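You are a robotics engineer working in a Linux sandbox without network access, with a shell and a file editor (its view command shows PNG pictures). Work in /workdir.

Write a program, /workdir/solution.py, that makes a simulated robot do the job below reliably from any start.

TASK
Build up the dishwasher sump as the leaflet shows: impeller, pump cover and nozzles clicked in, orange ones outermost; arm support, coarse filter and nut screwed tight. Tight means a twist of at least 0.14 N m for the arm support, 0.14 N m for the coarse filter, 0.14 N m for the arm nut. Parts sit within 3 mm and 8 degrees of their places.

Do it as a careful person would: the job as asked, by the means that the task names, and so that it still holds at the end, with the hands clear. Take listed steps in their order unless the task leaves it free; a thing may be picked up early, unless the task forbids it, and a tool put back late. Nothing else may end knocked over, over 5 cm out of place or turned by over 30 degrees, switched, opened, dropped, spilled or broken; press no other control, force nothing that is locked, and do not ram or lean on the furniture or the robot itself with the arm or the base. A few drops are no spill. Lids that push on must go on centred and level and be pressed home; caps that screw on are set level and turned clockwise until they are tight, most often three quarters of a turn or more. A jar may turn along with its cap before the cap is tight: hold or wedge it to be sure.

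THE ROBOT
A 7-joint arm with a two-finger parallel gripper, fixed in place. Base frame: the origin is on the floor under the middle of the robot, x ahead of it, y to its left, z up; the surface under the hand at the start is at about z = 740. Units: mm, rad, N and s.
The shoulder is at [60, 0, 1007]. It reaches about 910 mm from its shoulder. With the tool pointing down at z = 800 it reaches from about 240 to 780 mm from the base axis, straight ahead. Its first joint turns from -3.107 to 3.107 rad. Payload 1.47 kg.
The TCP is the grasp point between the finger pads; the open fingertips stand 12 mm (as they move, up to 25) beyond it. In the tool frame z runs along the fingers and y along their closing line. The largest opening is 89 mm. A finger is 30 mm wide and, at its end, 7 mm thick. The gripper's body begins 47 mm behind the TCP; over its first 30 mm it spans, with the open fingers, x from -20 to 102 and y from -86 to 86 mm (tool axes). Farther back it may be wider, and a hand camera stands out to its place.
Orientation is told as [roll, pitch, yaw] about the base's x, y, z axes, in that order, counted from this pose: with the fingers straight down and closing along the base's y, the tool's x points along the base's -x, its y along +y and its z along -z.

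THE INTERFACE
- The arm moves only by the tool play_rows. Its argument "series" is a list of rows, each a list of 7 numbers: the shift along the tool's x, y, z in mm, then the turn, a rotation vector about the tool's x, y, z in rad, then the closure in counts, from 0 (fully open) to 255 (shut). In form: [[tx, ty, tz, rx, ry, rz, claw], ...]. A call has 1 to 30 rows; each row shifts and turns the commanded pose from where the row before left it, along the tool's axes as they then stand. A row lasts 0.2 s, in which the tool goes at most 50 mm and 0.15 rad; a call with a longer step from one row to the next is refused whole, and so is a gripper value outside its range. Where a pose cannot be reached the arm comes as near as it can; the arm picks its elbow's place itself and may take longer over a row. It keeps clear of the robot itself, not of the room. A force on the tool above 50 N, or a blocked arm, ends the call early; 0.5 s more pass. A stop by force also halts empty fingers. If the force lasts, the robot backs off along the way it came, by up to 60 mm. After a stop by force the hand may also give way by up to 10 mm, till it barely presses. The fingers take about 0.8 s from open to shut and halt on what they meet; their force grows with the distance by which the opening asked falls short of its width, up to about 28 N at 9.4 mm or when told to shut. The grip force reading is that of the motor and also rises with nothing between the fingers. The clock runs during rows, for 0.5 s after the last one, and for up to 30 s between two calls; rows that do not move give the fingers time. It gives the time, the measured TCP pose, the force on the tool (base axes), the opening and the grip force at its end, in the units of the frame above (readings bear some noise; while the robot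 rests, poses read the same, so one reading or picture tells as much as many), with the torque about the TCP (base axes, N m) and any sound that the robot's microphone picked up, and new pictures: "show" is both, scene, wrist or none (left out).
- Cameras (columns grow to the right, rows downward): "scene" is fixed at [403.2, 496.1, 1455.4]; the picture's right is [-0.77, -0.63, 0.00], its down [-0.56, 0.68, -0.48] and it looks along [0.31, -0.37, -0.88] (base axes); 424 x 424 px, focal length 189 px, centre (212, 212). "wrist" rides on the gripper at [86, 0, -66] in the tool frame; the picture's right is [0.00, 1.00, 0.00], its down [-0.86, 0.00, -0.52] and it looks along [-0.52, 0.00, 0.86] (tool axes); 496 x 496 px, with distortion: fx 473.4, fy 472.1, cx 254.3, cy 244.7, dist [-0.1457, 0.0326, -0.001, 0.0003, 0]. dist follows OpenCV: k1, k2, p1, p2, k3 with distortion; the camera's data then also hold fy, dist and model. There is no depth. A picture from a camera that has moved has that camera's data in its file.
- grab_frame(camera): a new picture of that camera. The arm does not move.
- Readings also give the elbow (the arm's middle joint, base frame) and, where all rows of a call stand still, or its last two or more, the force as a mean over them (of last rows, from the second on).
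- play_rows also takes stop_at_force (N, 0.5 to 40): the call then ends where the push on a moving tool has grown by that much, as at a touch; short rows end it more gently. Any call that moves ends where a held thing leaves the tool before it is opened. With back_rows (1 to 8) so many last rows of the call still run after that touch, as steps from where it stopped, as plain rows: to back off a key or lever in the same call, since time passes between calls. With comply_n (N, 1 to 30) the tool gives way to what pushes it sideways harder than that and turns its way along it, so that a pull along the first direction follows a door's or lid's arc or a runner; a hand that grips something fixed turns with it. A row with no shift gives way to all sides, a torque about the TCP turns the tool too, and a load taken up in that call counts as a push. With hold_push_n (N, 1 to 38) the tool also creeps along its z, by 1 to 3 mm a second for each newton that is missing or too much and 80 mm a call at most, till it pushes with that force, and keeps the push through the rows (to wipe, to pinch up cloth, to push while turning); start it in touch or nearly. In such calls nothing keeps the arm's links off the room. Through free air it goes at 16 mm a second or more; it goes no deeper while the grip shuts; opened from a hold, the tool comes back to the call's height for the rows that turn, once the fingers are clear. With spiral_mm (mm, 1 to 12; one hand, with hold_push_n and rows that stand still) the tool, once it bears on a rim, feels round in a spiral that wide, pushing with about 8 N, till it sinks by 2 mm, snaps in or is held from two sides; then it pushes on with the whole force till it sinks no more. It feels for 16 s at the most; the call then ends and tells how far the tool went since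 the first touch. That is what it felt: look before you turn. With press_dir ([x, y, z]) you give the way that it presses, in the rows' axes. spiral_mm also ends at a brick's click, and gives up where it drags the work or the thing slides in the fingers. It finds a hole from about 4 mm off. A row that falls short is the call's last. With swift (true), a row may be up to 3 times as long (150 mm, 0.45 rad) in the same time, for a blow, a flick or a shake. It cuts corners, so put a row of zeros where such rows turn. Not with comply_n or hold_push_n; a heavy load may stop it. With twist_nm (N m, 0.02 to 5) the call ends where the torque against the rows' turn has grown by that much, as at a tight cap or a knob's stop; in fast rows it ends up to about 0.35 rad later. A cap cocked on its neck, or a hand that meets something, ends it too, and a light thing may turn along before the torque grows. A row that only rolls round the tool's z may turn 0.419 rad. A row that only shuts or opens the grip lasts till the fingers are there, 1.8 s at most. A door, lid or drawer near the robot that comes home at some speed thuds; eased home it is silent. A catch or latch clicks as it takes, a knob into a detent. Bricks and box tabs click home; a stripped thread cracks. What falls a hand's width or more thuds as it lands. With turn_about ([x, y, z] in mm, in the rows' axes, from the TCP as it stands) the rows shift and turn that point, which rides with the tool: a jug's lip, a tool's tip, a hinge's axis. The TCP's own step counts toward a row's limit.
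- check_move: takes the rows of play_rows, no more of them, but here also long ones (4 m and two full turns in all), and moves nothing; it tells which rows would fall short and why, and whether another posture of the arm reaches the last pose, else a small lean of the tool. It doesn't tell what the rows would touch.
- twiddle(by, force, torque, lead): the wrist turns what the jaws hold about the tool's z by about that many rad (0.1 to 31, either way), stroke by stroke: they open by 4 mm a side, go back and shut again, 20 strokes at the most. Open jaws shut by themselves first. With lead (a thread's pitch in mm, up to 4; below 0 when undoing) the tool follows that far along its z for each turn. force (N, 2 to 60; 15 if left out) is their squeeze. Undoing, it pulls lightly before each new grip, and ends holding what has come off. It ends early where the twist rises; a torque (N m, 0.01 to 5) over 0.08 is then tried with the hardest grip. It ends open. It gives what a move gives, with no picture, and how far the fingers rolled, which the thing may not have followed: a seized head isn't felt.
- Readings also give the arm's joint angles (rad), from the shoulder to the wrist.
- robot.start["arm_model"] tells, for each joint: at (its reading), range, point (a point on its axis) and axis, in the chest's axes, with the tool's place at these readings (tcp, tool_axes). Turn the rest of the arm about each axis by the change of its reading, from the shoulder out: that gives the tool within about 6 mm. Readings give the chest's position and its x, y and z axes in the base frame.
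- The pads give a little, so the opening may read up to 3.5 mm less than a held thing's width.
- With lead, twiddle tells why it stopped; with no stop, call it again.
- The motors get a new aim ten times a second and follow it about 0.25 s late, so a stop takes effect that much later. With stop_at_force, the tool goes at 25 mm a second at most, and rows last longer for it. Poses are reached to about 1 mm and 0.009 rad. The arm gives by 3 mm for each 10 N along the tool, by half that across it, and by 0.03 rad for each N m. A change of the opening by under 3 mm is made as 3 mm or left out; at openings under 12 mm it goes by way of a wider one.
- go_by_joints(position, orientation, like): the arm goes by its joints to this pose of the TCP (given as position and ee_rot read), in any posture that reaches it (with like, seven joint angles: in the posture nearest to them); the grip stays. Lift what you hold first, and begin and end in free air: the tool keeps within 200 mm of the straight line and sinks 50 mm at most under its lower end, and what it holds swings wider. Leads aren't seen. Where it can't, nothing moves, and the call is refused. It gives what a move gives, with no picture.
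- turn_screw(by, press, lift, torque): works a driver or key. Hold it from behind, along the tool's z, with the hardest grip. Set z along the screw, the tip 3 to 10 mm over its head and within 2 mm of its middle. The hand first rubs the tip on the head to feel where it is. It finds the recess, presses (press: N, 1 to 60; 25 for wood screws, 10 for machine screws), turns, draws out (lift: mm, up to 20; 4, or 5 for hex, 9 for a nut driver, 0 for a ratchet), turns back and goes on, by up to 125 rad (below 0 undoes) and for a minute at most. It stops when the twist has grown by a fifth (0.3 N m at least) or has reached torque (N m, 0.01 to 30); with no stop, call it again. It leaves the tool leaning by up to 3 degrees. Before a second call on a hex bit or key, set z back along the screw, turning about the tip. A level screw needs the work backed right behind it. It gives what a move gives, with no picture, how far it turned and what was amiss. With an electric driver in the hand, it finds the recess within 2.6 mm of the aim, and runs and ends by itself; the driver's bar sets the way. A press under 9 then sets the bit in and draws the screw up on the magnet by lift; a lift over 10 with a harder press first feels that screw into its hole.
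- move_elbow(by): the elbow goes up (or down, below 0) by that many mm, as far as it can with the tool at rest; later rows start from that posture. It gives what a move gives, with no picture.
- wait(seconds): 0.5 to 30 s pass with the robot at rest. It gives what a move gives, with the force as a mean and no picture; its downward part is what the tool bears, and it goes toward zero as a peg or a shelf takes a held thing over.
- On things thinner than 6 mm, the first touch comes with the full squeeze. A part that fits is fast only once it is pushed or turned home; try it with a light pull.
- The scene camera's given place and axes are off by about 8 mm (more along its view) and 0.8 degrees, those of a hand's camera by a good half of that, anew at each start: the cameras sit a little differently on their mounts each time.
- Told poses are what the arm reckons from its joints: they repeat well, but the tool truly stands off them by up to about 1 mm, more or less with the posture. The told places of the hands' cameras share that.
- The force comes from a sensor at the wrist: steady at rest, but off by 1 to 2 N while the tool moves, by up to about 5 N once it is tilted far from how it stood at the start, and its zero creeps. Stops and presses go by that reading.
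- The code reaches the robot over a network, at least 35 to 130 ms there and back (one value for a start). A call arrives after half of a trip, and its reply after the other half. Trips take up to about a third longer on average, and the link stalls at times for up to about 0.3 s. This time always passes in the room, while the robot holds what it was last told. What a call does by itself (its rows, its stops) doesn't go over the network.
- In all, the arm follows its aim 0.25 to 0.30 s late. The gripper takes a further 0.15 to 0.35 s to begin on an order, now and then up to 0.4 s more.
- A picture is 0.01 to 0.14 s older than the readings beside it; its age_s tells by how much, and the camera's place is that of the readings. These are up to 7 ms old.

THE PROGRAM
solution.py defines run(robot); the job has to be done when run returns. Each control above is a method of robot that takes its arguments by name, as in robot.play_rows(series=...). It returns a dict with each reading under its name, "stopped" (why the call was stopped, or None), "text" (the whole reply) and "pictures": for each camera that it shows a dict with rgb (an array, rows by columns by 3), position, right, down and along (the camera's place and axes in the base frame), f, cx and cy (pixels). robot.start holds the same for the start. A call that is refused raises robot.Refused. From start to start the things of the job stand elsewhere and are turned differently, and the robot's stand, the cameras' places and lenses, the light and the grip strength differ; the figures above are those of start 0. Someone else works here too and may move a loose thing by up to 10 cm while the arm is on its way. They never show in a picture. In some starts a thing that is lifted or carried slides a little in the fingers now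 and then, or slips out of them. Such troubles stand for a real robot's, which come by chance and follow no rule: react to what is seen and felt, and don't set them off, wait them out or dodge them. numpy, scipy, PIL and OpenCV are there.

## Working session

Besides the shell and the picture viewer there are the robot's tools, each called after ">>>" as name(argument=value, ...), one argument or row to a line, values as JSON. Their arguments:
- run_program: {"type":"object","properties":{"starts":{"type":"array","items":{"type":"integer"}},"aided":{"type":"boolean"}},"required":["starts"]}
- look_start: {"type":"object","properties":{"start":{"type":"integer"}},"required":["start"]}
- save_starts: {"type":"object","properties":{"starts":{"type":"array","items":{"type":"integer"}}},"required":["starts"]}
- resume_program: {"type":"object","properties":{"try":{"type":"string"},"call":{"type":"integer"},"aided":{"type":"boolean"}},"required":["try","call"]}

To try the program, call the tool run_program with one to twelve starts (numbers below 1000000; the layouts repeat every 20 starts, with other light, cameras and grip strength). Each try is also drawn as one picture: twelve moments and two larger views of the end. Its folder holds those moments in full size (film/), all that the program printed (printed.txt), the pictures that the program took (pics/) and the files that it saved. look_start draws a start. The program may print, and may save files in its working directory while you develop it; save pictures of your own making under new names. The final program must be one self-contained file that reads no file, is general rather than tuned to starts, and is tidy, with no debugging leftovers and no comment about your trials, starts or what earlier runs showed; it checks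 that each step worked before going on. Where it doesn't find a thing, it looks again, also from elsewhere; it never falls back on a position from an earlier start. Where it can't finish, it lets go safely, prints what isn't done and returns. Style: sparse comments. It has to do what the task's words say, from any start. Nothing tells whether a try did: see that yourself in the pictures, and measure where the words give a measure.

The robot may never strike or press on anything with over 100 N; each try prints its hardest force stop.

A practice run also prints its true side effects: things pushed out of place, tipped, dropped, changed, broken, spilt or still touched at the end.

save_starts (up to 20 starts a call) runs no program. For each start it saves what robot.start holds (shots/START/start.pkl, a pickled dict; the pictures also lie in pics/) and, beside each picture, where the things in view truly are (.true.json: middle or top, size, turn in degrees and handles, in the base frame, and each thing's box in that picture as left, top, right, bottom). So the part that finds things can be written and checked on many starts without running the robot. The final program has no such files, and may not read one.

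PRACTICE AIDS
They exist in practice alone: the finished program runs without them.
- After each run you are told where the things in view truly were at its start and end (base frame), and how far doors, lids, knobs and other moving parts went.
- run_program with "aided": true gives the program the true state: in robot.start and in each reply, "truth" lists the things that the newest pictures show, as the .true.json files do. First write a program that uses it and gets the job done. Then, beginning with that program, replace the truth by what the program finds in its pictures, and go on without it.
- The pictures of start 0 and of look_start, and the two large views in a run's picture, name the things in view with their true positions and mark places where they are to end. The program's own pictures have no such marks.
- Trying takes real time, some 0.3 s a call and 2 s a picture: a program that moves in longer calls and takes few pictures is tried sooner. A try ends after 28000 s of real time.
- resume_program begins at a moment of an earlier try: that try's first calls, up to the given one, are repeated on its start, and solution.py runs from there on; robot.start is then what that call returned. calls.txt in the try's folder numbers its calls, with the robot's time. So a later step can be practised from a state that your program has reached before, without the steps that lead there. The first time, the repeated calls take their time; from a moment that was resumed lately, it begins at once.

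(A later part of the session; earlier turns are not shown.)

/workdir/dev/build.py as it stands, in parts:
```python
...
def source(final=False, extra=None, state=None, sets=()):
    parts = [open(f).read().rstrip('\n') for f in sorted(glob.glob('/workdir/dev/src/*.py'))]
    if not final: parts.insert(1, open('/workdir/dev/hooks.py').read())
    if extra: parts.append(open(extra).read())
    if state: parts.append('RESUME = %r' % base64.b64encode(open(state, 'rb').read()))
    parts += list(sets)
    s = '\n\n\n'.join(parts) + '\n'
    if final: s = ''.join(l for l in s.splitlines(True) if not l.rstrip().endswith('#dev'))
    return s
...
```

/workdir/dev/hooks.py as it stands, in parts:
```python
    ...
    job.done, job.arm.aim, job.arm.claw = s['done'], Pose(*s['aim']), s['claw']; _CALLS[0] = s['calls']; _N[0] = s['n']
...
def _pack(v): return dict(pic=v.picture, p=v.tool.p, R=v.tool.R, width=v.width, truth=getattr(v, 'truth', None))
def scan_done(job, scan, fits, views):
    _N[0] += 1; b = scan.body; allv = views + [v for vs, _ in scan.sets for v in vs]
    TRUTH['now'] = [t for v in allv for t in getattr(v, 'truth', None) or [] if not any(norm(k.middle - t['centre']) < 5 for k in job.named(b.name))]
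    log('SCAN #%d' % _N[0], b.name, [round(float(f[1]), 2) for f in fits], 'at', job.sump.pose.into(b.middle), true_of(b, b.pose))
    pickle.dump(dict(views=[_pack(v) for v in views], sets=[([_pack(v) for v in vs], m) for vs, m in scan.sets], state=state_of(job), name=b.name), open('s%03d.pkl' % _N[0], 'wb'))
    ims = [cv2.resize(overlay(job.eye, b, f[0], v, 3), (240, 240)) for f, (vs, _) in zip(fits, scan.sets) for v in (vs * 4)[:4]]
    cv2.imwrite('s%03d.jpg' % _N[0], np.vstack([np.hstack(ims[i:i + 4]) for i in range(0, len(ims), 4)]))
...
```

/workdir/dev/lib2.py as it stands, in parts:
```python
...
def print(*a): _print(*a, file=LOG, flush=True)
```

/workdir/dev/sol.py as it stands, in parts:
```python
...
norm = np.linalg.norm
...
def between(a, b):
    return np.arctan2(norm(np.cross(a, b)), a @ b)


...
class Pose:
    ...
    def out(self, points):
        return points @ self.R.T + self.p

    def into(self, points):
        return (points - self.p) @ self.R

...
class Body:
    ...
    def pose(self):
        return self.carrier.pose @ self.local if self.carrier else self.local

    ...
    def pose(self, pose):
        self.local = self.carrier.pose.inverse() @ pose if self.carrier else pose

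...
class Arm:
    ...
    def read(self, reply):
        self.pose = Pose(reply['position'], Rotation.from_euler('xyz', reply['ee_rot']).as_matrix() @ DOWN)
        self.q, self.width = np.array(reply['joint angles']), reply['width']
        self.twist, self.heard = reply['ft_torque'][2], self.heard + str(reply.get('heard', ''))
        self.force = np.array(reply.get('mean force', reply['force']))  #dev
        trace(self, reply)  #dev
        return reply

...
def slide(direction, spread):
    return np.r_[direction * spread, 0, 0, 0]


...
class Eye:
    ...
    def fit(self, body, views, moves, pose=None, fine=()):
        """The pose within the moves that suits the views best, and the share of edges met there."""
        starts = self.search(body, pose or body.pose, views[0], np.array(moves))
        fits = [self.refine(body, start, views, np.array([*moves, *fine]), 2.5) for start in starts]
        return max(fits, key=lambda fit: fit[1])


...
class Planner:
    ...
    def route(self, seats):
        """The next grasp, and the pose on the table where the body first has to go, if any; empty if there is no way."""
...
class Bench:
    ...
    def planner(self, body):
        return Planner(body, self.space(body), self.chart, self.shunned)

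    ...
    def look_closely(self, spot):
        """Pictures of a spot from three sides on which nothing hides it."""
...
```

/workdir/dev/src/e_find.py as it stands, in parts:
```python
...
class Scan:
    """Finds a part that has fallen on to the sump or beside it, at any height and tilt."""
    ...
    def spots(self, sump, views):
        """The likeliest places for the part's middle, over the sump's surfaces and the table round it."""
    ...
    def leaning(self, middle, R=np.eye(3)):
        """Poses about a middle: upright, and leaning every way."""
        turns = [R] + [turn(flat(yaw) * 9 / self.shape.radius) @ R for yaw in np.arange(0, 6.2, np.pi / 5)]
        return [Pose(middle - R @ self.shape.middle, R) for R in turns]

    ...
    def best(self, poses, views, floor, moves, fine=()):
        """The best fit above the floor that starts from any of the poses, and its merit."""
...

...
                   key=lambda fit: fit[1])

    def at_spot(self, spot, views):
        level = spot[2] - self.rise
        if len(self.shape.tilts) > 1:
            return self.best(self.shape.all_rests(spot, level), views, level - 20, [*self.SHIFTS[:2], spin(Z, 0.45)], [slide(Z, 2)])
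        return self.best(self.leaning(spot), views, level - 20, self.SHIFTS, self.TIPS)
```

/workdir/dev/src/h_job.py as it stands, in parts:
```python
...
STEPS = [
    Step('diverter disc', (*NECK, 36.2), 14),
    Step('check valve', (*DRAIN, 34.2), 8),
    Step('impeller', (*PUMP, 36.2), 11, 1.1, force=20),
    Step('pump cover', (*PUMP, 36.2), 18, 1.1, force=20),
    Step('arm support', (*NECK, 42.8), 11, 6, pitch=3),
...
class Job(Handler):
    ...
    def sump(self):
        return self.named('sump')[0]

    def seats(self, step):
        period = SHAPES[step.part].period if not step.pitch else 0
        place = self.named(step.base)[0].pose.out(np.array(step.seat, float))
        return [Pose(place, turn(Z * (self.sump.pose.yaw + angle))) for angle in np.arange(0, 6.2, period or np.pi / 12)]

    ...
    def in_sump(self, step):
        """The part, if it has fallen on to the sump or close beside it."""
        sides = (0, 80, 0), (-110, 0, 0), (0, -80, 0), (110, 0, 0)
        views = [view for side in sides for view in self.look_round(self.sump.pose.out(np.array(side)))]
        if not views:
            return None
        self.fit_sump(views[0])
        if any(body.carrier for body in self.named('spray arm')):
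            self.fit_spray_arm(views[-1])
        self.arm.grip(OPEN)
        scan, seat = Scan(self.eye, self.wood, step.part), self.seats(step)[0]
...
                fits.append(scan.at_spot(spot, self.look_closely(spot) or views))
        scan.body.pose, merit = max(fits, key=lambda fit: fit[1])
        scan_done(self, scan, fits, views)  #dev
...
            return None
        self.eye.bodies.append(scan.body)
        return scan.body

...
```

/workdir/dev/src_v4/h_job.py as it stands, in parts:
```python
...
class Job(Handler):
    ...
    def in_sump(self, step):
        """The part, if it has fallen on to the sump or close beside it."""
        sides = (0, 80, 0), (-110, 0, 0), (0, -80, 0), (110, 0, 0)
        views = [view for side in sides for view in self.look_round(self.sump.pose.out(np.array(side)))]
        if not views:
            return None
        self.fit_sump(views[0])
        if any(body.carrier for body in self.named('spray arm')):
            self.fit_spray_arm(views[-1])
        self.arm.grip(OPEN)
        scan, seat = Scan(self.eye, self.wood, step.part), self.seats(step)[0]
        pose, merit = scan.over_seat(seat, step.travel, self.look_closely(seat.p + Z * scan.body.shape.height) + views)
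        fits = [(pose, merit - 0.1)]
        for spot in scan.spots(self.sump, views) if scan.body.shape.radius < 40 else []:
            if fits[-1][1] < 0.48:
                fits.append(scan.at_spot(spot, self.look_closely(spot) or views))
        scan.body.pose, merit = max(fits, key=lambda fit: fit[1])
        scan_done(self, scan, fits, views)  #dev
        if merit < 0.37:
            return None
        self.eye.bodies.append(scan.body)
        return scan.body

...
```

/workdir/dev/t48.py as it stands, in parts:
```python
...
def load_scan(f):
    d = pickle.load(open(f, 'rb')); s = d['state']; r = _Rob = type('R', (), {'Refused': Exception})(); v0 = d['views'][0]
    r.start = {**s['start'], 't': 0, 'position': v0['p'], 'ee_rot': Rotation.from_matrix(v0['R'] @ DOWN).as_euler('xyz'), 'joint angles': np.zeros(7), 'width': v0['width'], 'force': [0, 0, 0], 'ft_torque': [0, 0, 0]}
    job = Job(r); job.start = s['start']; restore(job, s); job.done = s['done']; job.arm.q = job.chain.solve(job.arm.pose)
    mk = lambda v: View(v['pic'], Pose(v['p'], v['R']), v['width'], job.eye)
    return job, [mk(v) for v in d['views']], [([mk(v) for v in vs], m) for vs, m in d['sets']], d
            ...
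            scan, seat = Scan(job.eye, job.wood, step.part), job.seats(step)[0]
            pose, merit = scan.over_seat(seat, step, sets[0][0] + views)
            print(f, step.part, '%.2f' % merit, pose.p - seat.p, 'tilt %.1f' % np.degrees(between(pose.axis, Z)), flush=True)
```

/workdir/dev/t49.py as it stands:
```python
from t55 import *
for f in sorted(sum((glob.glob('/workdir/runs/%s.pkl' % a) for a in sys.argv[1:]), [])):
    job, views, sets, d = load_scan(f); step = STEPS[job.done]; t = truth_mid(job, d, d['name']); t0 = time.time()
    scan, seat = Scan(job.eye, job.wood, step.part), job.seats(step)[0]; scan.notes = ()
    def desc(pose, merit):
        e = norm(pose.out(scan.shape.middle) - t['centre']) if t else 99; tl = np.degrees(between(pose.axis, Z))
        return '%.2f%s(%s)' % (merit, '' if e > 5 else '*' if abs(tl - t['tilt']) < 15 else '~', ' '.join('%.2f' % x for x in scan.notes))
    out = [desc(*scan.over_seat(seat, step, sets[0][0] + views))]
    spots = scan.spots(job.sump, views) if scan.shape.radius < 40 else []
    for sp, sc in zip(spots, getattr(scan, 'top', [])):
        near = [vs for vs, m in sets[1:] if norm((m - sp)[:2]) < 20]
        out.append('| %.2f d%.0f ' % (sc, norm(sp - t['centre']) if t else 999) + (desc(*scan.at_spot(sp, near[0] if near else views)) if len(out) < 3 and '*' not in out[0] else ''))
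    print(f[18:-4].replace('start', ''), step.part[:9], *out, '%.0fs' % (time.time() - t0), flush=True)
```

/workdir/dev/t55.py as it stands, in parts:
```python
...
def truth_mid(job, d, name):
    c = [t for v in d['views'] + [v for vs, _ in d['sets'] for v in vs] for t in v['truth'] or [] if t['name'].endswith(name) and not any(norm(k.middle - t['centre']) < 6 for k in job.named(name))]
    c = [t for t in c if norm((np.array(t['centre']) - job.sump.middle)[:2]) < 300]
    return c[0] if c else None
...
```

```bash
cd /workdir/dev && python3 - <<'E'
p='src/e_find.py'; s=open(p).read()
old=s[s.index("    def over_seat(self"):s.index("    def at_spot(self")]
new='''    def over_seat(self, seat, step, views):
        """The best fit in the seat, or on the way down to it."""
        poses = self.leaning(seat.out(self.shape.middle) + Z * (step.travel / 2 + 5), seat.R)
        return max(self.best([seat + Z * step.catch / 2], views, seat.p[2], [slide(X, 2), slide(Y, 2), slide(Z, step.catch / 2 + 2)]),
                   self.best(poses, views, seat.p[2], [slide(X, 9), slide(Y, 9), slide(Z, step.travel / 2 + 6)], self.TIPS),
                   key=lambda fit: fit[1])

'''
s=s.replace(old,new)
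open(p,'w').write(s)
p='src/h_job.py'; s=open(p).read()
old=s[s.index("        pose, merit = scan.over_seat("):s.index("        self.eye.bodies.append(scan.body)")]
new='''        fits = [scan.over_seat(seat, step, self.look_closely(seat.p + Z * scan.shape.height) + views)]
        for spot in scan.spots(self.sump, views) if scan.shape.radius < 40 else []:
            if fits[-1][1] < 0.57:
                fits.append(scan.at_spot(spot, self.look_closely(spot) or views))
        scan.body.pose, merit = max(fits, key=lambda fit: fit[1])
        scan_done(self, scan, fits, views)  #dev
        if merit < 0.48:
            return None
'''
s=s.replace(old,new)
open(p,'w').write(s)
p='hooks.py'; s=open(p).read()
s=s.replace("scan.sets = getattr(scan, 'sets', []) + [(views, poses[0].out(scan.body.shape.middle))]","scan.sets = getattr(scan, 'sets', []) + [(views, poses[0].out(scan.body.shape.middle))] * (len(poses) > 1)")
open(p,'w').write(s)
s=open('t49.py').read().replace("scan.over_seat(seat, step.travel,","scan.over_seat(seat, step,"); open('t49.py','w').write(s)
s=open('t48.py').read().replace("scan.over_seat(seat, step.travel,","scan.over_seat(seat, step,"); open('t48.py','w').write(s)
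E
cat > t57.py <<'E'
from t55 import *
for f in ['029_start135/s115', '029_start138/s157', '029_start138/s166', '029_start138/s170', '029_start139/s041']:
    job, views, sets, d = load_scan('/workdir/runs/%s.pkl' % f); step = STEPS[job.done]; t = truth_mid(job, d, d['name'])
    scan = Scan(job.eye, job.wood, step.part); sp = scan.spots(job.sump, views)[0]; near = [vs for vs, m in sets[1:] if norm((m - sp)[:2]) < 20]
    b = scan.body; b.pose, m = scan.at_spot(sp, near[0] if near else views); job.eye.bodies.append(b); t0 = time.time()
    r = job.planner(b).route(job.seats(step))
    print(f, b.name, '%.2f' % m, job.sump.pose.into(b.middle), 'tilt %.0f' % np.degrees(between(b.pose.axis, Z)), r and (round(r[0].cost, 1), round(np.degrees(r[0].lean)), r[1] and r[1].p), '%.0fs' % (time.time() - t0), flush=True)
E
export OMP_NUM_THREADS=1 OPENBLAS_NUM_THREADS=1; (python3 t57.py; python3 t48.py | grep -v "spray\|coarse") > ../tmp/a.txt 2>&1 & sleep 2; python3 t49.py '029_start133/s140' '029_start135/s131' 029_start138/s178 029_start135/s119 027_start131/s011 029_start138/s047; wait; cat ../tmp/a.txt
```

```text
131/s011 check val 0.52(0.40 0.58 0.71 0.00) | 0.62 d4 0.68*(0.56 0.82 0.90 0.00) | 0.34 d40 0.21(0.44 0.88 0.94 0.12) | 0.30 d51  | 0.20 d44  13s
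133/s140 arm nut 0.64*(0.48 0.53 0.96 0.00) | 0.64 d6  | 0.52 d34  | 0.17 d27  | 0.11 d100  9s
135/s119 thrust wa 0.56*(0.74 0.42 1.00 1.00) | 0.23 d9  | 0.10 d202  | 0.10 d194  | 0.10 d171  11s
135/s131 arm nut 0.55*(0.49 0.47 0.94 0.00) | 0.65 d4  | 0.55 d23  | 0.47 d47  | 0.28 d24  9s
138/s047 bearing r 0.59*(0.59 0.63 1.00 1.00) | 0.14 d8  | 0.09 d319  | 0.08 d179  10s
138/s178 arm nut 0.65*(0.40 0.62 0.96 0.01) | 0.67 d10  | 0.50 d36  | 0.47 d109  | 0.38 d26  12s
029_start135/s115 orange nozzle 0.64 [-42.33 -76.2   77.55] tilt 91 (np.float64(6.4), 110, array([499.67, 207.09, 747.7 ])) 3s
029_start138/s157 blue nozzle 0.68 [119.14  48.63  77.59] tilt 90 (np.float64(6.7), 110, array([445.69, 302.14, 748.22])) 2s
029_start138/s166 orange nozzle 0.60 [-124.72   -7.24   77.96] tilt 90 () 3s
029_start138/s170 thrust washer 0.68 [130.91  22.09  77.2 ] tilt 12 () 9s
029_start139/s041 bearing ring 0.46 [ 9.31 24.66 75.41] tilt 10 (np.float64(6.6), -20, array([ 516.41, -194.45,  740.14])) 3s
027_start120/s057 filter screen 0.74 [-0.04  0.16  0.52] tilt 0.4
027_start120/s057 fine filter 0.45 [ 0.69 -1.41 22.03] tilt 7.7
027_start120/s057 arm support 0.30 [ 0.61 -0.45 -0.78] tilt 0.6
027_start120/s037 filter screen 0.31 [ 0.68 -4.22  6.84] tilt 1.5
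027_start120/s037 fine filter 0.22 [-0.97  2.42 23.68] tilt 1.1
027_start120/s037 arm support 0.14 [-1.95  3.9   3.44] tilt 0.5
027_start120/s046 filter screen 0.46 [0.94 5.21 3.68] tilt 0.7
027_start120/s046 fine filter 0.21 [ 1.82 -1.43  9.7 ] tilt 1.3
027_start120/s046 arm support 0.76 [-0.17  0.36  4.84] tilt 0.1
027_start131/s054 filter screen 0.37 [0.79 5.58 7.96] tilt 3.1
027_start131/s054 fine filter 0.26 [ 0.48 -0.92 12.96] tilt 1.8
027_start131/s054 arm support 0.75 [-0.29 -0.16  5.49] tilt 0.2
027_start125/s041 filter screen 0.32 [0.41 5.01 3.73] tilt 0.2
027_start125/s041 fine filter 0.23 [-0.25  1.31 16.11] tilt 7.5
027_start125/s041 arm support 0.16 [2.71 2.99 7.41] tilt 0.4
027_start126/s059 filter screen 0.24 [0.54 1.02 3.87] tilt 0.9
027_start126/s059 fine filter 0.16 [-1.2  -1.01  0.19] tilt 0.8
027_start126/s059 arm support 0.12 [ 4.09 -2.02 24.64] tilt 7.1
```

```bash
cd /workdir/dev && python3 build.py PROBE=False && wc -l ../solution.py && ls src && wc -l src/*.py && cat build.py && cat hooks.py
```

```text
2025 ../solution.py
a_base.py
b_shapes.py
c_arm.py
d_vision.py
e_find.py
f_plan.py
g_work.py
h_job.py
  105 src/a_base.py
  190 src/b_shapes.py
  148 src/c_arm.py
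  210 src/d_vision.py
  292 src/e_find.py
  275 src/f_plan.py
  295 src/g_work.py
  394 src/h_job.py
 1909 total
import sys, glob, re, base64, os
def source(final=False, extra=None, state=None, sets=()):
    parts = [open(f).read().rstrip('\n') for f in sorted(glob.glob('/workdir/dev/src/*.py'))]
    if not final: parts.insert(1, open('/workdir/dev/hooks.py').read())
    if extra: parts.append(open(extra).read())
    if state: parts.append('RESUME = %r' % base64.b64encode(open(state, 'rb').read()))
    parts += list(sets)
    s = '\n\n\n'.join(parts) + '\n'
    if final: s = ''.join(l for l in s.splitlines(True) if not l.rstrip().endswith('#dev'))
    return s
if __name__ == '__main__':
    a = sys.argv[1:]; final = '--final' in a
    extra = next((x for x in a if x.endswith('.py')), None); state = next((x for x in a if x.endswith('.pkl')), None)
    open('/workdir/solution.py', 'w').write(source(final, extra, state, [x for x in a if '=' in x]))
    compile(open('/workdir/solution.py').read(), 'solution.py', 'exec')
    if state:
        import pickle; print('resume at call', pickle.load(open(state, 'rb'))['calls'])
import pickle, os, time as _time
_LOG = None
_CALLS = [0]
_T = [0.0]
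np.set_printoptions(suppress=True, precision=2, linewidth=200)
def log(*a):
    global _LOG
    if _LOG is None: _LOG = open('log.txt', 'w')
    print('[%d %.0f]' % (_CALLS[0], _T[0]), *a, file=_LOG, flush=True)
_LAST = [None]
def note_call(control, arguments):
    _LAST[0] = (control, {k: (len(v) if k == 'series' else v) for k, v in arguments.items() if k not in ('like', 'orientation', 'position', 'press_dir', 'turn_about') and v != 'none'})
    if control == 'go_by_joints': _LAST[0] = (control, np.array(arguments['like']))
def trace(arm, reply):
    _T[0] = reply['t']
    if reply.get('pictures'): TRUTH['now'] = reply.get('truth')
    if _LAST[0] is None: return
    _CALLS[0] += 1
    known = ('stopped', 'text', 't', 'position', 'ee_rot', 'force', 'mean force', 'ft_torque', 'width', 'grasp_force', 'joint angles', 'elbow', "joints allow a turn about the tool's z of", 'pictures', 'chest position', 'chest axes', 'truth')
    extra = {k: v for k, v in reply.items() if k not in known}
    log('   .', _LAST[0][0][:5], _LAST[0][1], 'p', reply['position'], 'F', arm.force.round(1), 'T', reply['ft_torque'], 'w', reply['width'], 'STOP %s' % reply['stopped'][8:(45 if 'as was asked' in reply['stopped'] else 160)] if reply['stopped'] else '', {k: v for k, v in extra.items() if not k.startswith('stopped')} or '', 'dq %s' % (arm.q - _LAST[0][1]) if _LAST[0][0] == 'go_by_joints' and np.abs(arm.q - _LAST[0][1]).max() > 0.1 else '')
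def save_view(name, reply, arm):
    pickle.dump(dict(pic=reply['pictures']['wrist'], p=arm.pose.p, R=arm.pose.R, q=arm.q, width=arm.width, truth=reply.get('truth')), open(name + '.pkl', 'wb'))
def overlay(eye, body, pose, view, zoom=2, crop=True):
    im = cv2.resize((255 * (view.rgb[..., ::-1] / 255.) ** .7).astype(np.uint8), None, fx=zoom, fy=zoom, interpolation=cv2.INTER_CUBIC)
    edges = eye.outline(body, pose, view)
    if len(edges) < 3: return im
    _, px, n = eye.image(edges, pose, view); off, st = view.nearest_edges(px, n, 1.0)
    for u, d, s in zip(px, off, st): cv2.circle(im, tuple(np.round((u + .5) * zoom - .5).astype(int)), 1, (0, 255, 0) if abs(d) < .8 and s > .17 else (0, 0, 255), -1)
    if crop:
        lo, hi = (np.maximum(px.min(0) - 15, 0) * zoom).astype(int), ((px.max(0) + 15) * zoom).astype(int)
        im = im[lo[1]:hi[1], lo[0]:hi[0]]
    return im
SEEN = []
def seen(body, merit, ok): SEEN.append((body, merit, ok))
_N = [0]
TRUTH = {}
_NAMES = {'dishwasher sump': 'sump', 'pump impeller': 'impeller'}
def true_of(body, pose):
    m = pose.out(body.shape.middle)
    c = [t for t in TRUTH.get('now') or [] if _NAMES.get(t['name'], t['name']) == body.name]
    if not c: return ''
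    t = min(c, key=lambda t: norm(np.array(t['centre']) - m))
    return 'ERR %s tilt %.1f/%.1f yaw %.1f/%.1f' % (m - t['centre'], np.degrees(between(pose.axis, Z)), t['tilt'], np.degrees(pose.yaw), t['yaw'])
def report(what, job, body, pose, share, view):
    _N[0] += 1
    d = (pose.out(body.shape.middle) - body.middle)
    log(what, '#%d' % _N[0], body.name, 'share %.2f' % share, 'moved', d, 'tool', d @ view.tool.R, 'rot', np.degrees(rotvec(pose.R @ body.pose.R.T) @ view.tool.R), true_of(body, pose))
    cv2.imwrite('o%03d_%s_%s.jpg' % (_N[0], what, body.name.replace(' ', '')), overlay(job.eye, body, pose, view, 1, False), [cv2.IMWRITE_JPEG_QUALITY, 88])
    pickle.dump(dict(pic=view.picture, p=view.tool.p, R=view.tool.R, width=view.width, state=state_of(job), body=job.eye.bodies.index(body) if body in job.eye.bodies else None, truth=TRUTH.get('now')), open('o%03d.pkl' % _N[0], 'wb'))
def probe(job, what):
    if not PROBE: return
    view = job.look(); body = job.held; x, y, z = job.arm.pose.R.T
    report(what, job, body, *job.eye.fit(body, [view], [slide(X, 2), slide(Y, 2)]), view)
PROBE = True
def state_of(job):
    B = job.eye.bodies
    return dict(bodies=[(b.name, b.local.p, b.local.R, 'arm' if b.carrier is job.arm else B.index(b.carrier) if b.carrier else None) for b in B], mount=(job.eye.mount.p, job.eye.mount.R), level=job.level, wood=job.wood, table=job.chart.table,
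                done=getattr(job, 'done', 0), aim=(job.arm.aim.p, job.arm.aim.R), claw=job.arm.claw, start=job.start, calls=_CALLS[0], n=_N[0])
def checkpoint(job):
    log('=== STEP', job.done, STEPS[job.done].part if job.done < len(STEPS) else 'end', 'after call', _CALLS[0], 'cpu %.0f' % _time.process_time())
    pickle.dump(state_of(job), open('state%02d.pkl' % job.done, 'wb'))
    if job.done >= STOP_AT: raise KeyError('stop')
STOP_AT = 99
RESUME = None
def restore(job, s):
    job.eye.bodies = B = [Body(n, Pose(p, R)) for n, p, R, _ in s['bodies']]
    for b, (_, _, _, c) in zip(B, s['bodies']): b.carrier = job.arm if c == 'arm' else None if c is None else B[c]; b.fast = c not in ('arm', None) and b.name in ('arm support', 'coarse filter', 'arm nut')
    job.eye.mount, job.eye.calibrated, job.level, job.wood = Pose(*s['mount']), True, s['level'], s['wood']
    job.chart = Chart.__new__(Chart); job.chart.table = s['table']
_KEEP = ('arm_model', 'chest position', 'chest axes')
def _state():
    import base64
    return pickle.loads(base64.b64decode(RESUME))
def patched(robot):
    if RESUME is None: return robot
    class R2:
        start = {**robot.start, **_state()['start']}
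        def __getattr__(self, k): return getattr(robot, k)
    return R2()
def resume(job):
    job.start = {k: job.arm.robot.start[k] for k in _KEEP}
    if RESUME is None: return
    s = _state(); restore(job, s); job.explore = lambda: None
    job.done, job.arm.aim, job.arm.claw = s['done'], Pose(*s['aim']), s['claw']; _CALLS[0] = s['calls']; _N[0] = s['n']
def scanned(scan, fits, views, poses): scan.fits = getattr(scan, 'fits', []) + fits; scan.sets = getattr(scan, 'sets', []) + [(views, poses[0].out(scan.body.shape.middle))] * (len(poses) > 1)
def _pack(v): return dict(pic=v.picture, p=v.tool.p, R=v.tool.R, width=v.width, truth=getattr(v, 'truth', None))
def scan_done(job, scan, fits, views):
    _N[0] += 1; b = scan.body; allv = views + [v for vs, _ in scan.sets for v in vs]
    TRUTH['now'] = [t for v in allv for t in getattr(v, 'truth', None) or [] if not any(norm(k.middle - t['centre']) < 5 for k in job.named(b.name))]
    log('SCAN #%d' % _N[0], b.name, [round(float(f[1]), 2) for f in fits], 'at', job.sump.pose.into(b.middle), true_of(b, b.pose))
    pickle.dump(dict(views=[_pack(v) for v in views], sets=[([_pack(v) for v in vs], m) for vs, m in scan.sets], state=state_of(job), name=b.name), open('s%03d.pkl' % _N[0], 'wb'))
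    ims = [cv2.resize(overlay(job.eye, b, f[0], v, 3), (240, 240)) for f, (vs, _) in zip(fits, scan.sets) for v in (vs * 4)[:4]]
    cv2.imwrite('s%03d.jpg' % _N[0], np.vstack([np.hstack(ims[i:i + 4]) for i in range(0, len(ims), 4)]))
FITS = []
def measured(fits): FITS[:] = fits
```

>>> run_program(
  starts=[153,155,158,159,161,164,167,168],
  aided=true,
)

```text
start 153: the program ran to its end; ended at 1180 s after 494 calls; force stops 0; side effects: none; picture: runs/030_start153/film.png
truly, at the start (base frame, mm): dishwasher sump middle [579.0, 207.0, 776.0], turned -90.0 degrees; diverter disc middle [584.0, -83.0, 748.0], turned -131.0 degrees; filter screen middle [584.0, 533.0, 748.0], turned -96.0 degrees; fine filter middle [740.0, -141.0, 783.0], turned 115.0 degrees; spray arm middle [366.0, 88.0, 750.0], turned -100.0 degrees; pump impeller middle [629.0, 27.0, 749.0], turned 163.0 degrees; pump cover middle [352.0, -123.0, 752.0], turned -37.0 degrees; arm support middle [768.0, 33.0, 765.0], turned -113.0 degrees; coarse filter middle [467.0, -187.0, 774.0], turned -37.0 degrees
truly, at the end (base frame, mm): dishwasher sump middle [578.0, 207.0, 776.0], turned -90.0 degrees; filter screen middle [578.0, 206.0, 814.0], turned -89.0 degrees; fine filter middle [578.0, 276.0, 787.0], turned 164.0 degrees; spray arm middle [579.0, 142.0, 866.0], turned 89.0 degrees; thrust washer middle [579.0, 142.0, 880.0], turned -179.0 degrees; arm support middle [578.0, 142.0, 839.0], turned 24.0 degrees; coarse filter middle [577.0, 277.0, 799.0], turned 161.0 degrees; blue nozzle middle [578.0, 47.0, 875.0], turned -54.0 degrees; blue nozzle middle [580.0, 237.0, 875.0], turned 90.0 degrees; blue nozzle middle [579.0, 191.0, 875.0], turned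 84.0 degrees; blue nozzle middle [578.0, 92.0, 875.0], turned -137.0 degrees; orange nozzle middle [580.0, 281.0, 875.0], turned -163.0 degrees; arm nut middle [578.0, 142.0, 893.0], turned -115.0 degrees; sump leaflet middle [829.0, 357.0, 873.0], turned -90.0 degrees

start 155: the program ran to its end; ended at 1114 s after 480 calls; force stops 0; side effects: none; picture: runs/030_start155/film.png
truly, at the start (base frame, mm): dishwasher sump middle [665.0, 144.0, 776.0], turned -104.0 degrees; check valve middle [584.0, -292.0, 752.0], turned 35.0 degrees; diverter disc middle [637.0, -63.0, 748.0], turned -92.0 degrees; filter screen middle [689.0, 487.0, 748.0], turned -84.0 degrees; fine filter middle [711.0, -298.0, 783.0], turned 142.0 degrees; spray arm middle [485.0, 150.0, 750.0], turned -90.0 degrees; pump impeller middle [461.0, -183.0, 749.0], turned -54.0 degrees; pump cover middle [467.0, -88.0, 752.0], turned 175.0 degrees; arm support middle [790.0, -118.0, 765.0], turned -53.0 degrees; coarse filter middle [600.0, -176.0, 774.0], turned -17.0 degrees
truly, at the end (base frame, mm): dishwasher sump middle [665.0, 144.0, 776.0], turned -104.0 degrees; filter screen middle [664.0, 143.0, 814.0], turned -104.0 degrees; fine filter middle [680.0, 212.0, 787.0], turned -175.0 degrees; spray arm middle [649.0, 80.0, 866.0], turned 75.0 degrees; thrust washer middle [649.0, 80.0, 880.0], turned -153.0 degrees; coarse filter middle [681.0, 212.0, 799.0], turned 144.0 degrees; orange nozzle middle [684.0, 215.0, 876.0], turned -87.0 degrees; blue nozzle middle [662.0, 128.0, 875.0], turned -18.0 degrees; blue nozzle middle [636.0, 32.0, 875.0], turned -64.0 degrees; blue nozzle middle [673.0, 172.0, 875.0], turned 128.0 degrees; blue nozzle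 middle [625.0, -12.0, 875.0], turned -16.0 degrees; arm nut middle [649.0, 81.0, 893.0], turned 137.0 degrees; sump leaflet middle [937.0, 300.0, 873.0], turned -97.0 degrees

start 158: the program ran to its end; ended at 661 s after 274 calls; force stops 0; side effects: none; picture: runs/030_start158/film.png
truly, at the start (base frame, mm): dishwasher sump middle [480.0, 24.0, 776.0], turned 91.0 degrees; diverter disc middle [486.0, -457.0, 748.0], turned 167.0 degrees; filter screen middle [527.0, 368.0, 748.0], turned -87.0 degrees; fine filter middle [626.0, -214.0, 783.0], turned 176.0 degrees; bearing ring middle [386.0, 421.0, 745.0], turned -76.0 degrees; spray arm middle [345.0, 50.0, 750.0], turned 89.0 degrees; pump impeller middle [381.0, -442.0, 749.0], turned -42.0 degrees; pump cover middle [325.0, -192.0, 752.0], turned -156.0 degrees; arm support middle [600.0, -362.0, 765.0], turned 129.0 degrees; coarse filter middle [451.0, -287.0, 774.0], turned -91.0 degrees; orange nozzle middle [324.0, 445.0, 749.0], turned 155.0 degrees; blue nozzle middle [628.0, 150.0, 749.0], turned 133.0 degrees; orange nozzle middle [406.0, 231.0, 749.0], turned 163.0 degrees; nozzle holder middle [348.0, 315.0, 745.0], turned -90.0 degrees
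truly, at the end (base frame, mm): dishwasher sump middle [479.0, 24.0, 776.0], turned 91.0 degrees; filter screen middle [479.0, 24.0, 814.0], turned 91.0 degrees; fine filter middle [481.0, -45.0, 787.0], turned 177.0 degrees; bearing ring middle [479.0, 90.0, 851.0], turned -119.0 degrees; spray arm middle [358.0, 42.0, 750.0], turned 93.0 degrees; thrust washer middle [258.0, 344.0, 744.0], turned -125.0 degrees; arm support middle [478.0, 89.0, 839.0], turned 67.0 degrees; coarse filter middle [480.0, -46.0, 799.0], turned -52.0 degrees; blue nozzle middle [280.0, 38.0, 749.0], turned -62.0 degrees; blue nozzle middle [256.0, 212.0, 749.0], turned -33.0 degrees; orange nozzle middle [406.0, 231.0, 749.0], turned 163.0 degrees; nozzle holder middle [348.0, 315.0, 745.0], turned -90.0 degrees
Stopped, as there is no way to take the spray arm. Not done: spray arm, blue nozzle, blue nozzle, orange nozzle, blue nozzle, blue nozzle, orange nozzle, thrust washer, arm nut

start 159: the program ran to its end; ended at 1147 s after 486 calls; force stops 0; side effects: none; picture: runs/030_start159/film.png
truly, at the start (base frame, mm): dishwasher sump middle [554.0, 34.0, 776.0], turned -89.0 degrees; diverter disc middle [301.0, -218.0, 748.0], turned -167.0 degrees; filter screen middle [553.0, 385.0, 748.0], turned -96.0 degrees; fine filter middle [677.0, -379.0, 783.0], turned 106.0 degrees; spray arm middle [349.0, 48.0, 750.0], turned -95.0 degrees; pump impeller middle [350.0, -339.0, 749.0], turned -46.0 degrees; pump cover middle [250.0, -101.0, 752.0], turned -125.0 degrees; arm support middle [425.0, -196.0, 765.0], turned -151.0 degrees; coarse filter middle [335.0, -486.0, 774.0], turned -75.0 degrees; nozzle holder middle [348.0, 315.0, 745.0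], turned -90.0 degrees; sump leaflet middle [790.0, 238.0, 873.0], turned -88.0 degrees
truly, at the end (base frame, mm): dishwasher sump middle [554.0, 33.0, 776.0], turned -90.0 degrees; filter screen middle [555.0, 33.0, 814.0], turned -90.0 degrees; fine filter middle [554.0, 102.0, 787.0], turned 152.0 degrees; spray arm middle [554.0, -33.0, 866.0], turned -88.0 degrees; thrust washer middle [554.0, -33.0, 880.0], turned -154.0 degrees; coarse filter middle [554.0, 103.0, 799.0], turned -37.0 degrees; orange nozzle middle [550.0, 107.0, 875.0], turned -33.0 degrees; blue nozzle middle [557.0, -127.0, 875.0], turned 45.0 degrees; blue nozzle middle [551.0, 62.0, 875.0], turned 156.0 degrees; blue nozzle middle [555.0, -82.0, 875.0], turned 60.0 degrees; blue nozzle middle [552.0, 18.0, 875.0], turned -84.0 degrees; arm nut middle [554.0, -32.0, 893.0], turned 66.0 degrees; sump leaflet middle [790.0, 238.0, 873.0], turned -88.0 degrees

start 161: the program ran to its end; ended at 1103 s after 449 calls; force stops 0; side effects: none; picture: runs/030_start161/film.png
truly, at the start (base frame, mm): dishwasher sump middle [517.0, 29.0, 776.0], turned -93.0 degrees; diverter disc middle [379.0, -210.0, 748.0], turned 97.0 degrees; filter screen middle [522.0, 352.0, 748.0], turned -98.0 degrees; fine filter middle [648.0, -330.0, 783.0], turned -164.0 degrees; bearing ring middle [365.0, 439.0, 745.0], turned -88.0 degrees; spray arm middle [295.0, -2.0, 750.0], turned -90.0 degrees; thrust washer middle [293.0, 442.0, 744.0], turned -19.0 degrees; pump impeller middle [424.0, -302.0, 749.0], turned 1.0 degrees; pump cover middle [273.0, -213.0, 752.0], turned -23.0 degrees; arm support middle [520.0, -229.0, 765.0], turned 73.0 degrees; coarse filter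 middle [429.0, -405.0, 774.0], turned -130.0 degrees; arm nut middle [400.0, 585.0, 748.0], turned 167.0 degrees
truly, at the end (base frame, mm): dishwasher sump middle [516.0, 29.0, 776.0], turned -93.0 degrees; filter screen middle [516.0, 29.0, 814.0], turned -93.0 degrees; fine filter middle [519.0, 99.0, 787.0], turned -121.0 degrees; spray arm middle [513.0, -37.0, 866.0], turned 88.0 degrees; thrust washer middle [513.0, -37.0, 880.0], turned -124.0 degrees; coarse filter middle [519.0, 99.0, 799.0], turned 141.0 degrees; orange nozzle middle [518.0, 103.0, 875.0], turned -136.0 degrees; blue nozzle middle [517.0, 58.0, 875.0], turned -126.0 degrees; blue nozzle middle [509.0, -131.0, 875.0], turned -155.0 degrees; blue nozzle middle [511.0, -86.0, 875.0], turned -45.0 degrees; blue nozzle middle [515.0, 14.0, 875.0], turned -154.0 degrees; arm nut middle [513.0, -36.0, 893.0], turned -129.0 degrees

start 164: the program ran to its end; ended at 1059 s after 474 calls; force stops 0; side effects: none; picture: runs/030_start164/film.png
truly, at the start (base frame, mm): dishwasher sump middle [513.0, 363.0, 776.0], turned 43.0 degrees; diverter disc middle [621.0, -53.0, 748.0], turned 151.0 degrees; filter screen middle [302.0, 647.0, 748.0], turned 131.0 degrees; fine filter middle [720.0, 295.0, 783.0], turned -108.0 degrees; spray arm middle [343.0, 272.0, 750.0], turned -45.0 degrees; thrust washer middle [187.0, 567.0, 744.0], turned 67.0 degrees; pump impeller middle [369.0, 157.0, 749.0], turned -143.0 degrees; pump cover middle [485.0, 120.0, 752.0], turned -66.0 degrees; arm support middle [575.0, 165.0, 765.0], turned -132.0 degrees; coarse filter middle [700.0, 98.0, 791.0], turned -38.0 degrees; blue nozzle middle [421.0, 487.0, 749.0], turned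 68.0 degrees; blue nozzle middle [168.0, 357.0, 749.0], turned 170.0 degrees; blue nozzle middle [463.0, 535.0, 749.0], turned -171.0 degrees; nozzle holder middle [165.0, 468.0, 745.0], turned -45.0 degrees; sump leaflet middle [512.0, 745.0, 873.0], turned -43.0 degrees
truly, at the end (base frame, mm): dishwasher sump middle [514.0, 363.0, 776.0], turned 43.0 degrees; filter screen middle [513.0, 362.0, 814.0], turned 43.0 degrees; fine filter middle [463.0, 315.0, 787.0], turned -99.0 degrees; spray arm middle [562.0, 407.0, 866.0], turned 42.0 degrees; thrust washer middle [561.0, 407.0, 880.0], turned -10.0 degrees; arm support middle [561.0, 408.0, 839.0], turned 96.0 degrees; coarse filter middle [462.0, 316.0, 799.0], turned 171.0 degrees; blue nozzle middle [492.0, 343.0, 875.0], turned -130.0 degrees; blue nozzle middle [525.0, 374.0, 875.0], turned 109.0 degrees; blue nozzle middle [599.0, 441.0, 876.0], turned -37.0 degrees; orange nozzle middle [458.0, 313.0, 875.0], turned -138.0 degrees; arm nut middle [561.0, 408.0, 893.0], turned 0.0 degrees; sump leaflet middle [512.0, 745.0, 873.0], turned -43.0 degrees

start 167: the program ran to its end; ended at 1381 s after 593 calls; force stops 0; side effects: none; picture: runs/030_start167/film.png
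truly, at the start (base frame, mm): dishwasher sump middle [650.0, 100.0, 776.0], turned -90.0 degrees; diverter disc middle [704.0, -125.0, 748.0], turned 75.0 degrees; filter screen middle [674.0, 391.0, 748.0], turned -91.0 degrees; fine filter middle [481.0, -202.0, 783.0], turned 143.0 degrees; spray arm middle [485.0, 100.0, 750.0], turned -90.0 degrees; pump impeller middle [697.0, -269.0, 749.0], turned -115.0 degrees; pump cover middle [423.0, -56.0, 752.0], turned -176.0 degrees; arm support middle [893.0, 39.0, 765.0], turned 39.0 degrees; coarse filter middle [548.0, -414.0, 774.0], turned -110.0 degrees; orange nozzle middle [536.0, 203.0, 749.0], turned 56.0 degrees
truly, at the end (base frame, mm): dishwasher sump middle [649.0, 100.0, 776.0], turned -90.0 degrees; filter screen middle [650.0, 99.0, 814.0], turned -90.0 degrees; fine filter middle [650.0, 170.0, 787.0], turned -172.0 degrees; spray arm middle [649.0, 34.0, 866.0], turned 93.0 degrees; thrust washer middle [649.0, 34.0, 880.0], turned 39.0 degrees; coarse filter middle [649.0, 170.0, 799.0], turned -36.0 degrees; orange nozzle middle [641.0, 174.0, 875.0], turned 0.0 degrees; blue nozzle middle [654.0, -61.0, 875.0], turned 111.0 degrees; blue nozzle middle [652.0, -16.0, 875.0], turned -91.0 degrees; blue nozzle middle [646.0, 84.0, 875.0], turned -62.0 degrees; blue nozzle middle [644.0, 129.0, 875.0], turned 36.0 degrees; arm nut middle [649.0, 35.0, 893.0], turned 150.0 degrees

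start 168: the program ran to its end; ended at 1107 s after 483 calls; force stops 0; side effects: none; picture: runs/030_start168/film.png
truly, at the start (base frame, mm): dishwasher sump middle [643.0, 223.0, 776.0], turned -102.0 degrees; check valve middle [403.0, -108.0, 752.0], turned -4.0 degrees; diverter disc middle [635.0, 3.0, 748.0], turned -176.0 degrees; filter screen middle [654.0, 561.0, 748.0], turned -84.0 degrees; fine filter middle [497.0, -3.0, 783.0], turned -25.0 degrees; spray arm middle [387.0, 182.0, 750.0], turned -86.0 degrees; pump impeller middle [399.0, -229.0, 749.0], turned -106.0 degrees; pump cover middle [464.0, -159.0, 752.0], turned 85.0 degrees; arm support middle [767.0, -15.0, 765.0], turned 50.0 degrees; coarse filter middle [702.0, -197.0, 774.0], turned -84.0 degrees
truly, at the end (base frame, mm): dishwasher sump middle [642.0, 223.0, 776.0], turned -102.0 degrees; filter screen middle [642.0, 222.0, 814.0], turned -102.0 degrees; fine filter middle [658.0, 291.0, 787.0], turned 4.0 degrees; spray arm middle [629.0, 159.0, 866.0], turned 79.0 degrees; thrust washer middle [629.0, 159.0, 880.0], turned 171.0 degrees; coarse filter middle [657.0, 291.0, 799.0], turned 163.0 degrees; blue nozzle middle [638.0, 208.0, 875.0], turned -10.0 degrees; blue nozzle middle [611.0, 66.0, 875.0], turned -92.0 degrees; blue nozzle middle [646.0, 252.0, 875.0], turned 142.0 degrees; blue nozzle middle [619.0, 110.0, 875.0], turned 4.0 degrees; orange nozzle middle [655.0, 296.0, 875.0], turned 161.0 degrees; arm nut middle [629.0, 159.0, 893.0], turned -51.0 degrees; sump leaflet middle [878.0, 400.0, 873.0], turned -90.0 degrees
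```

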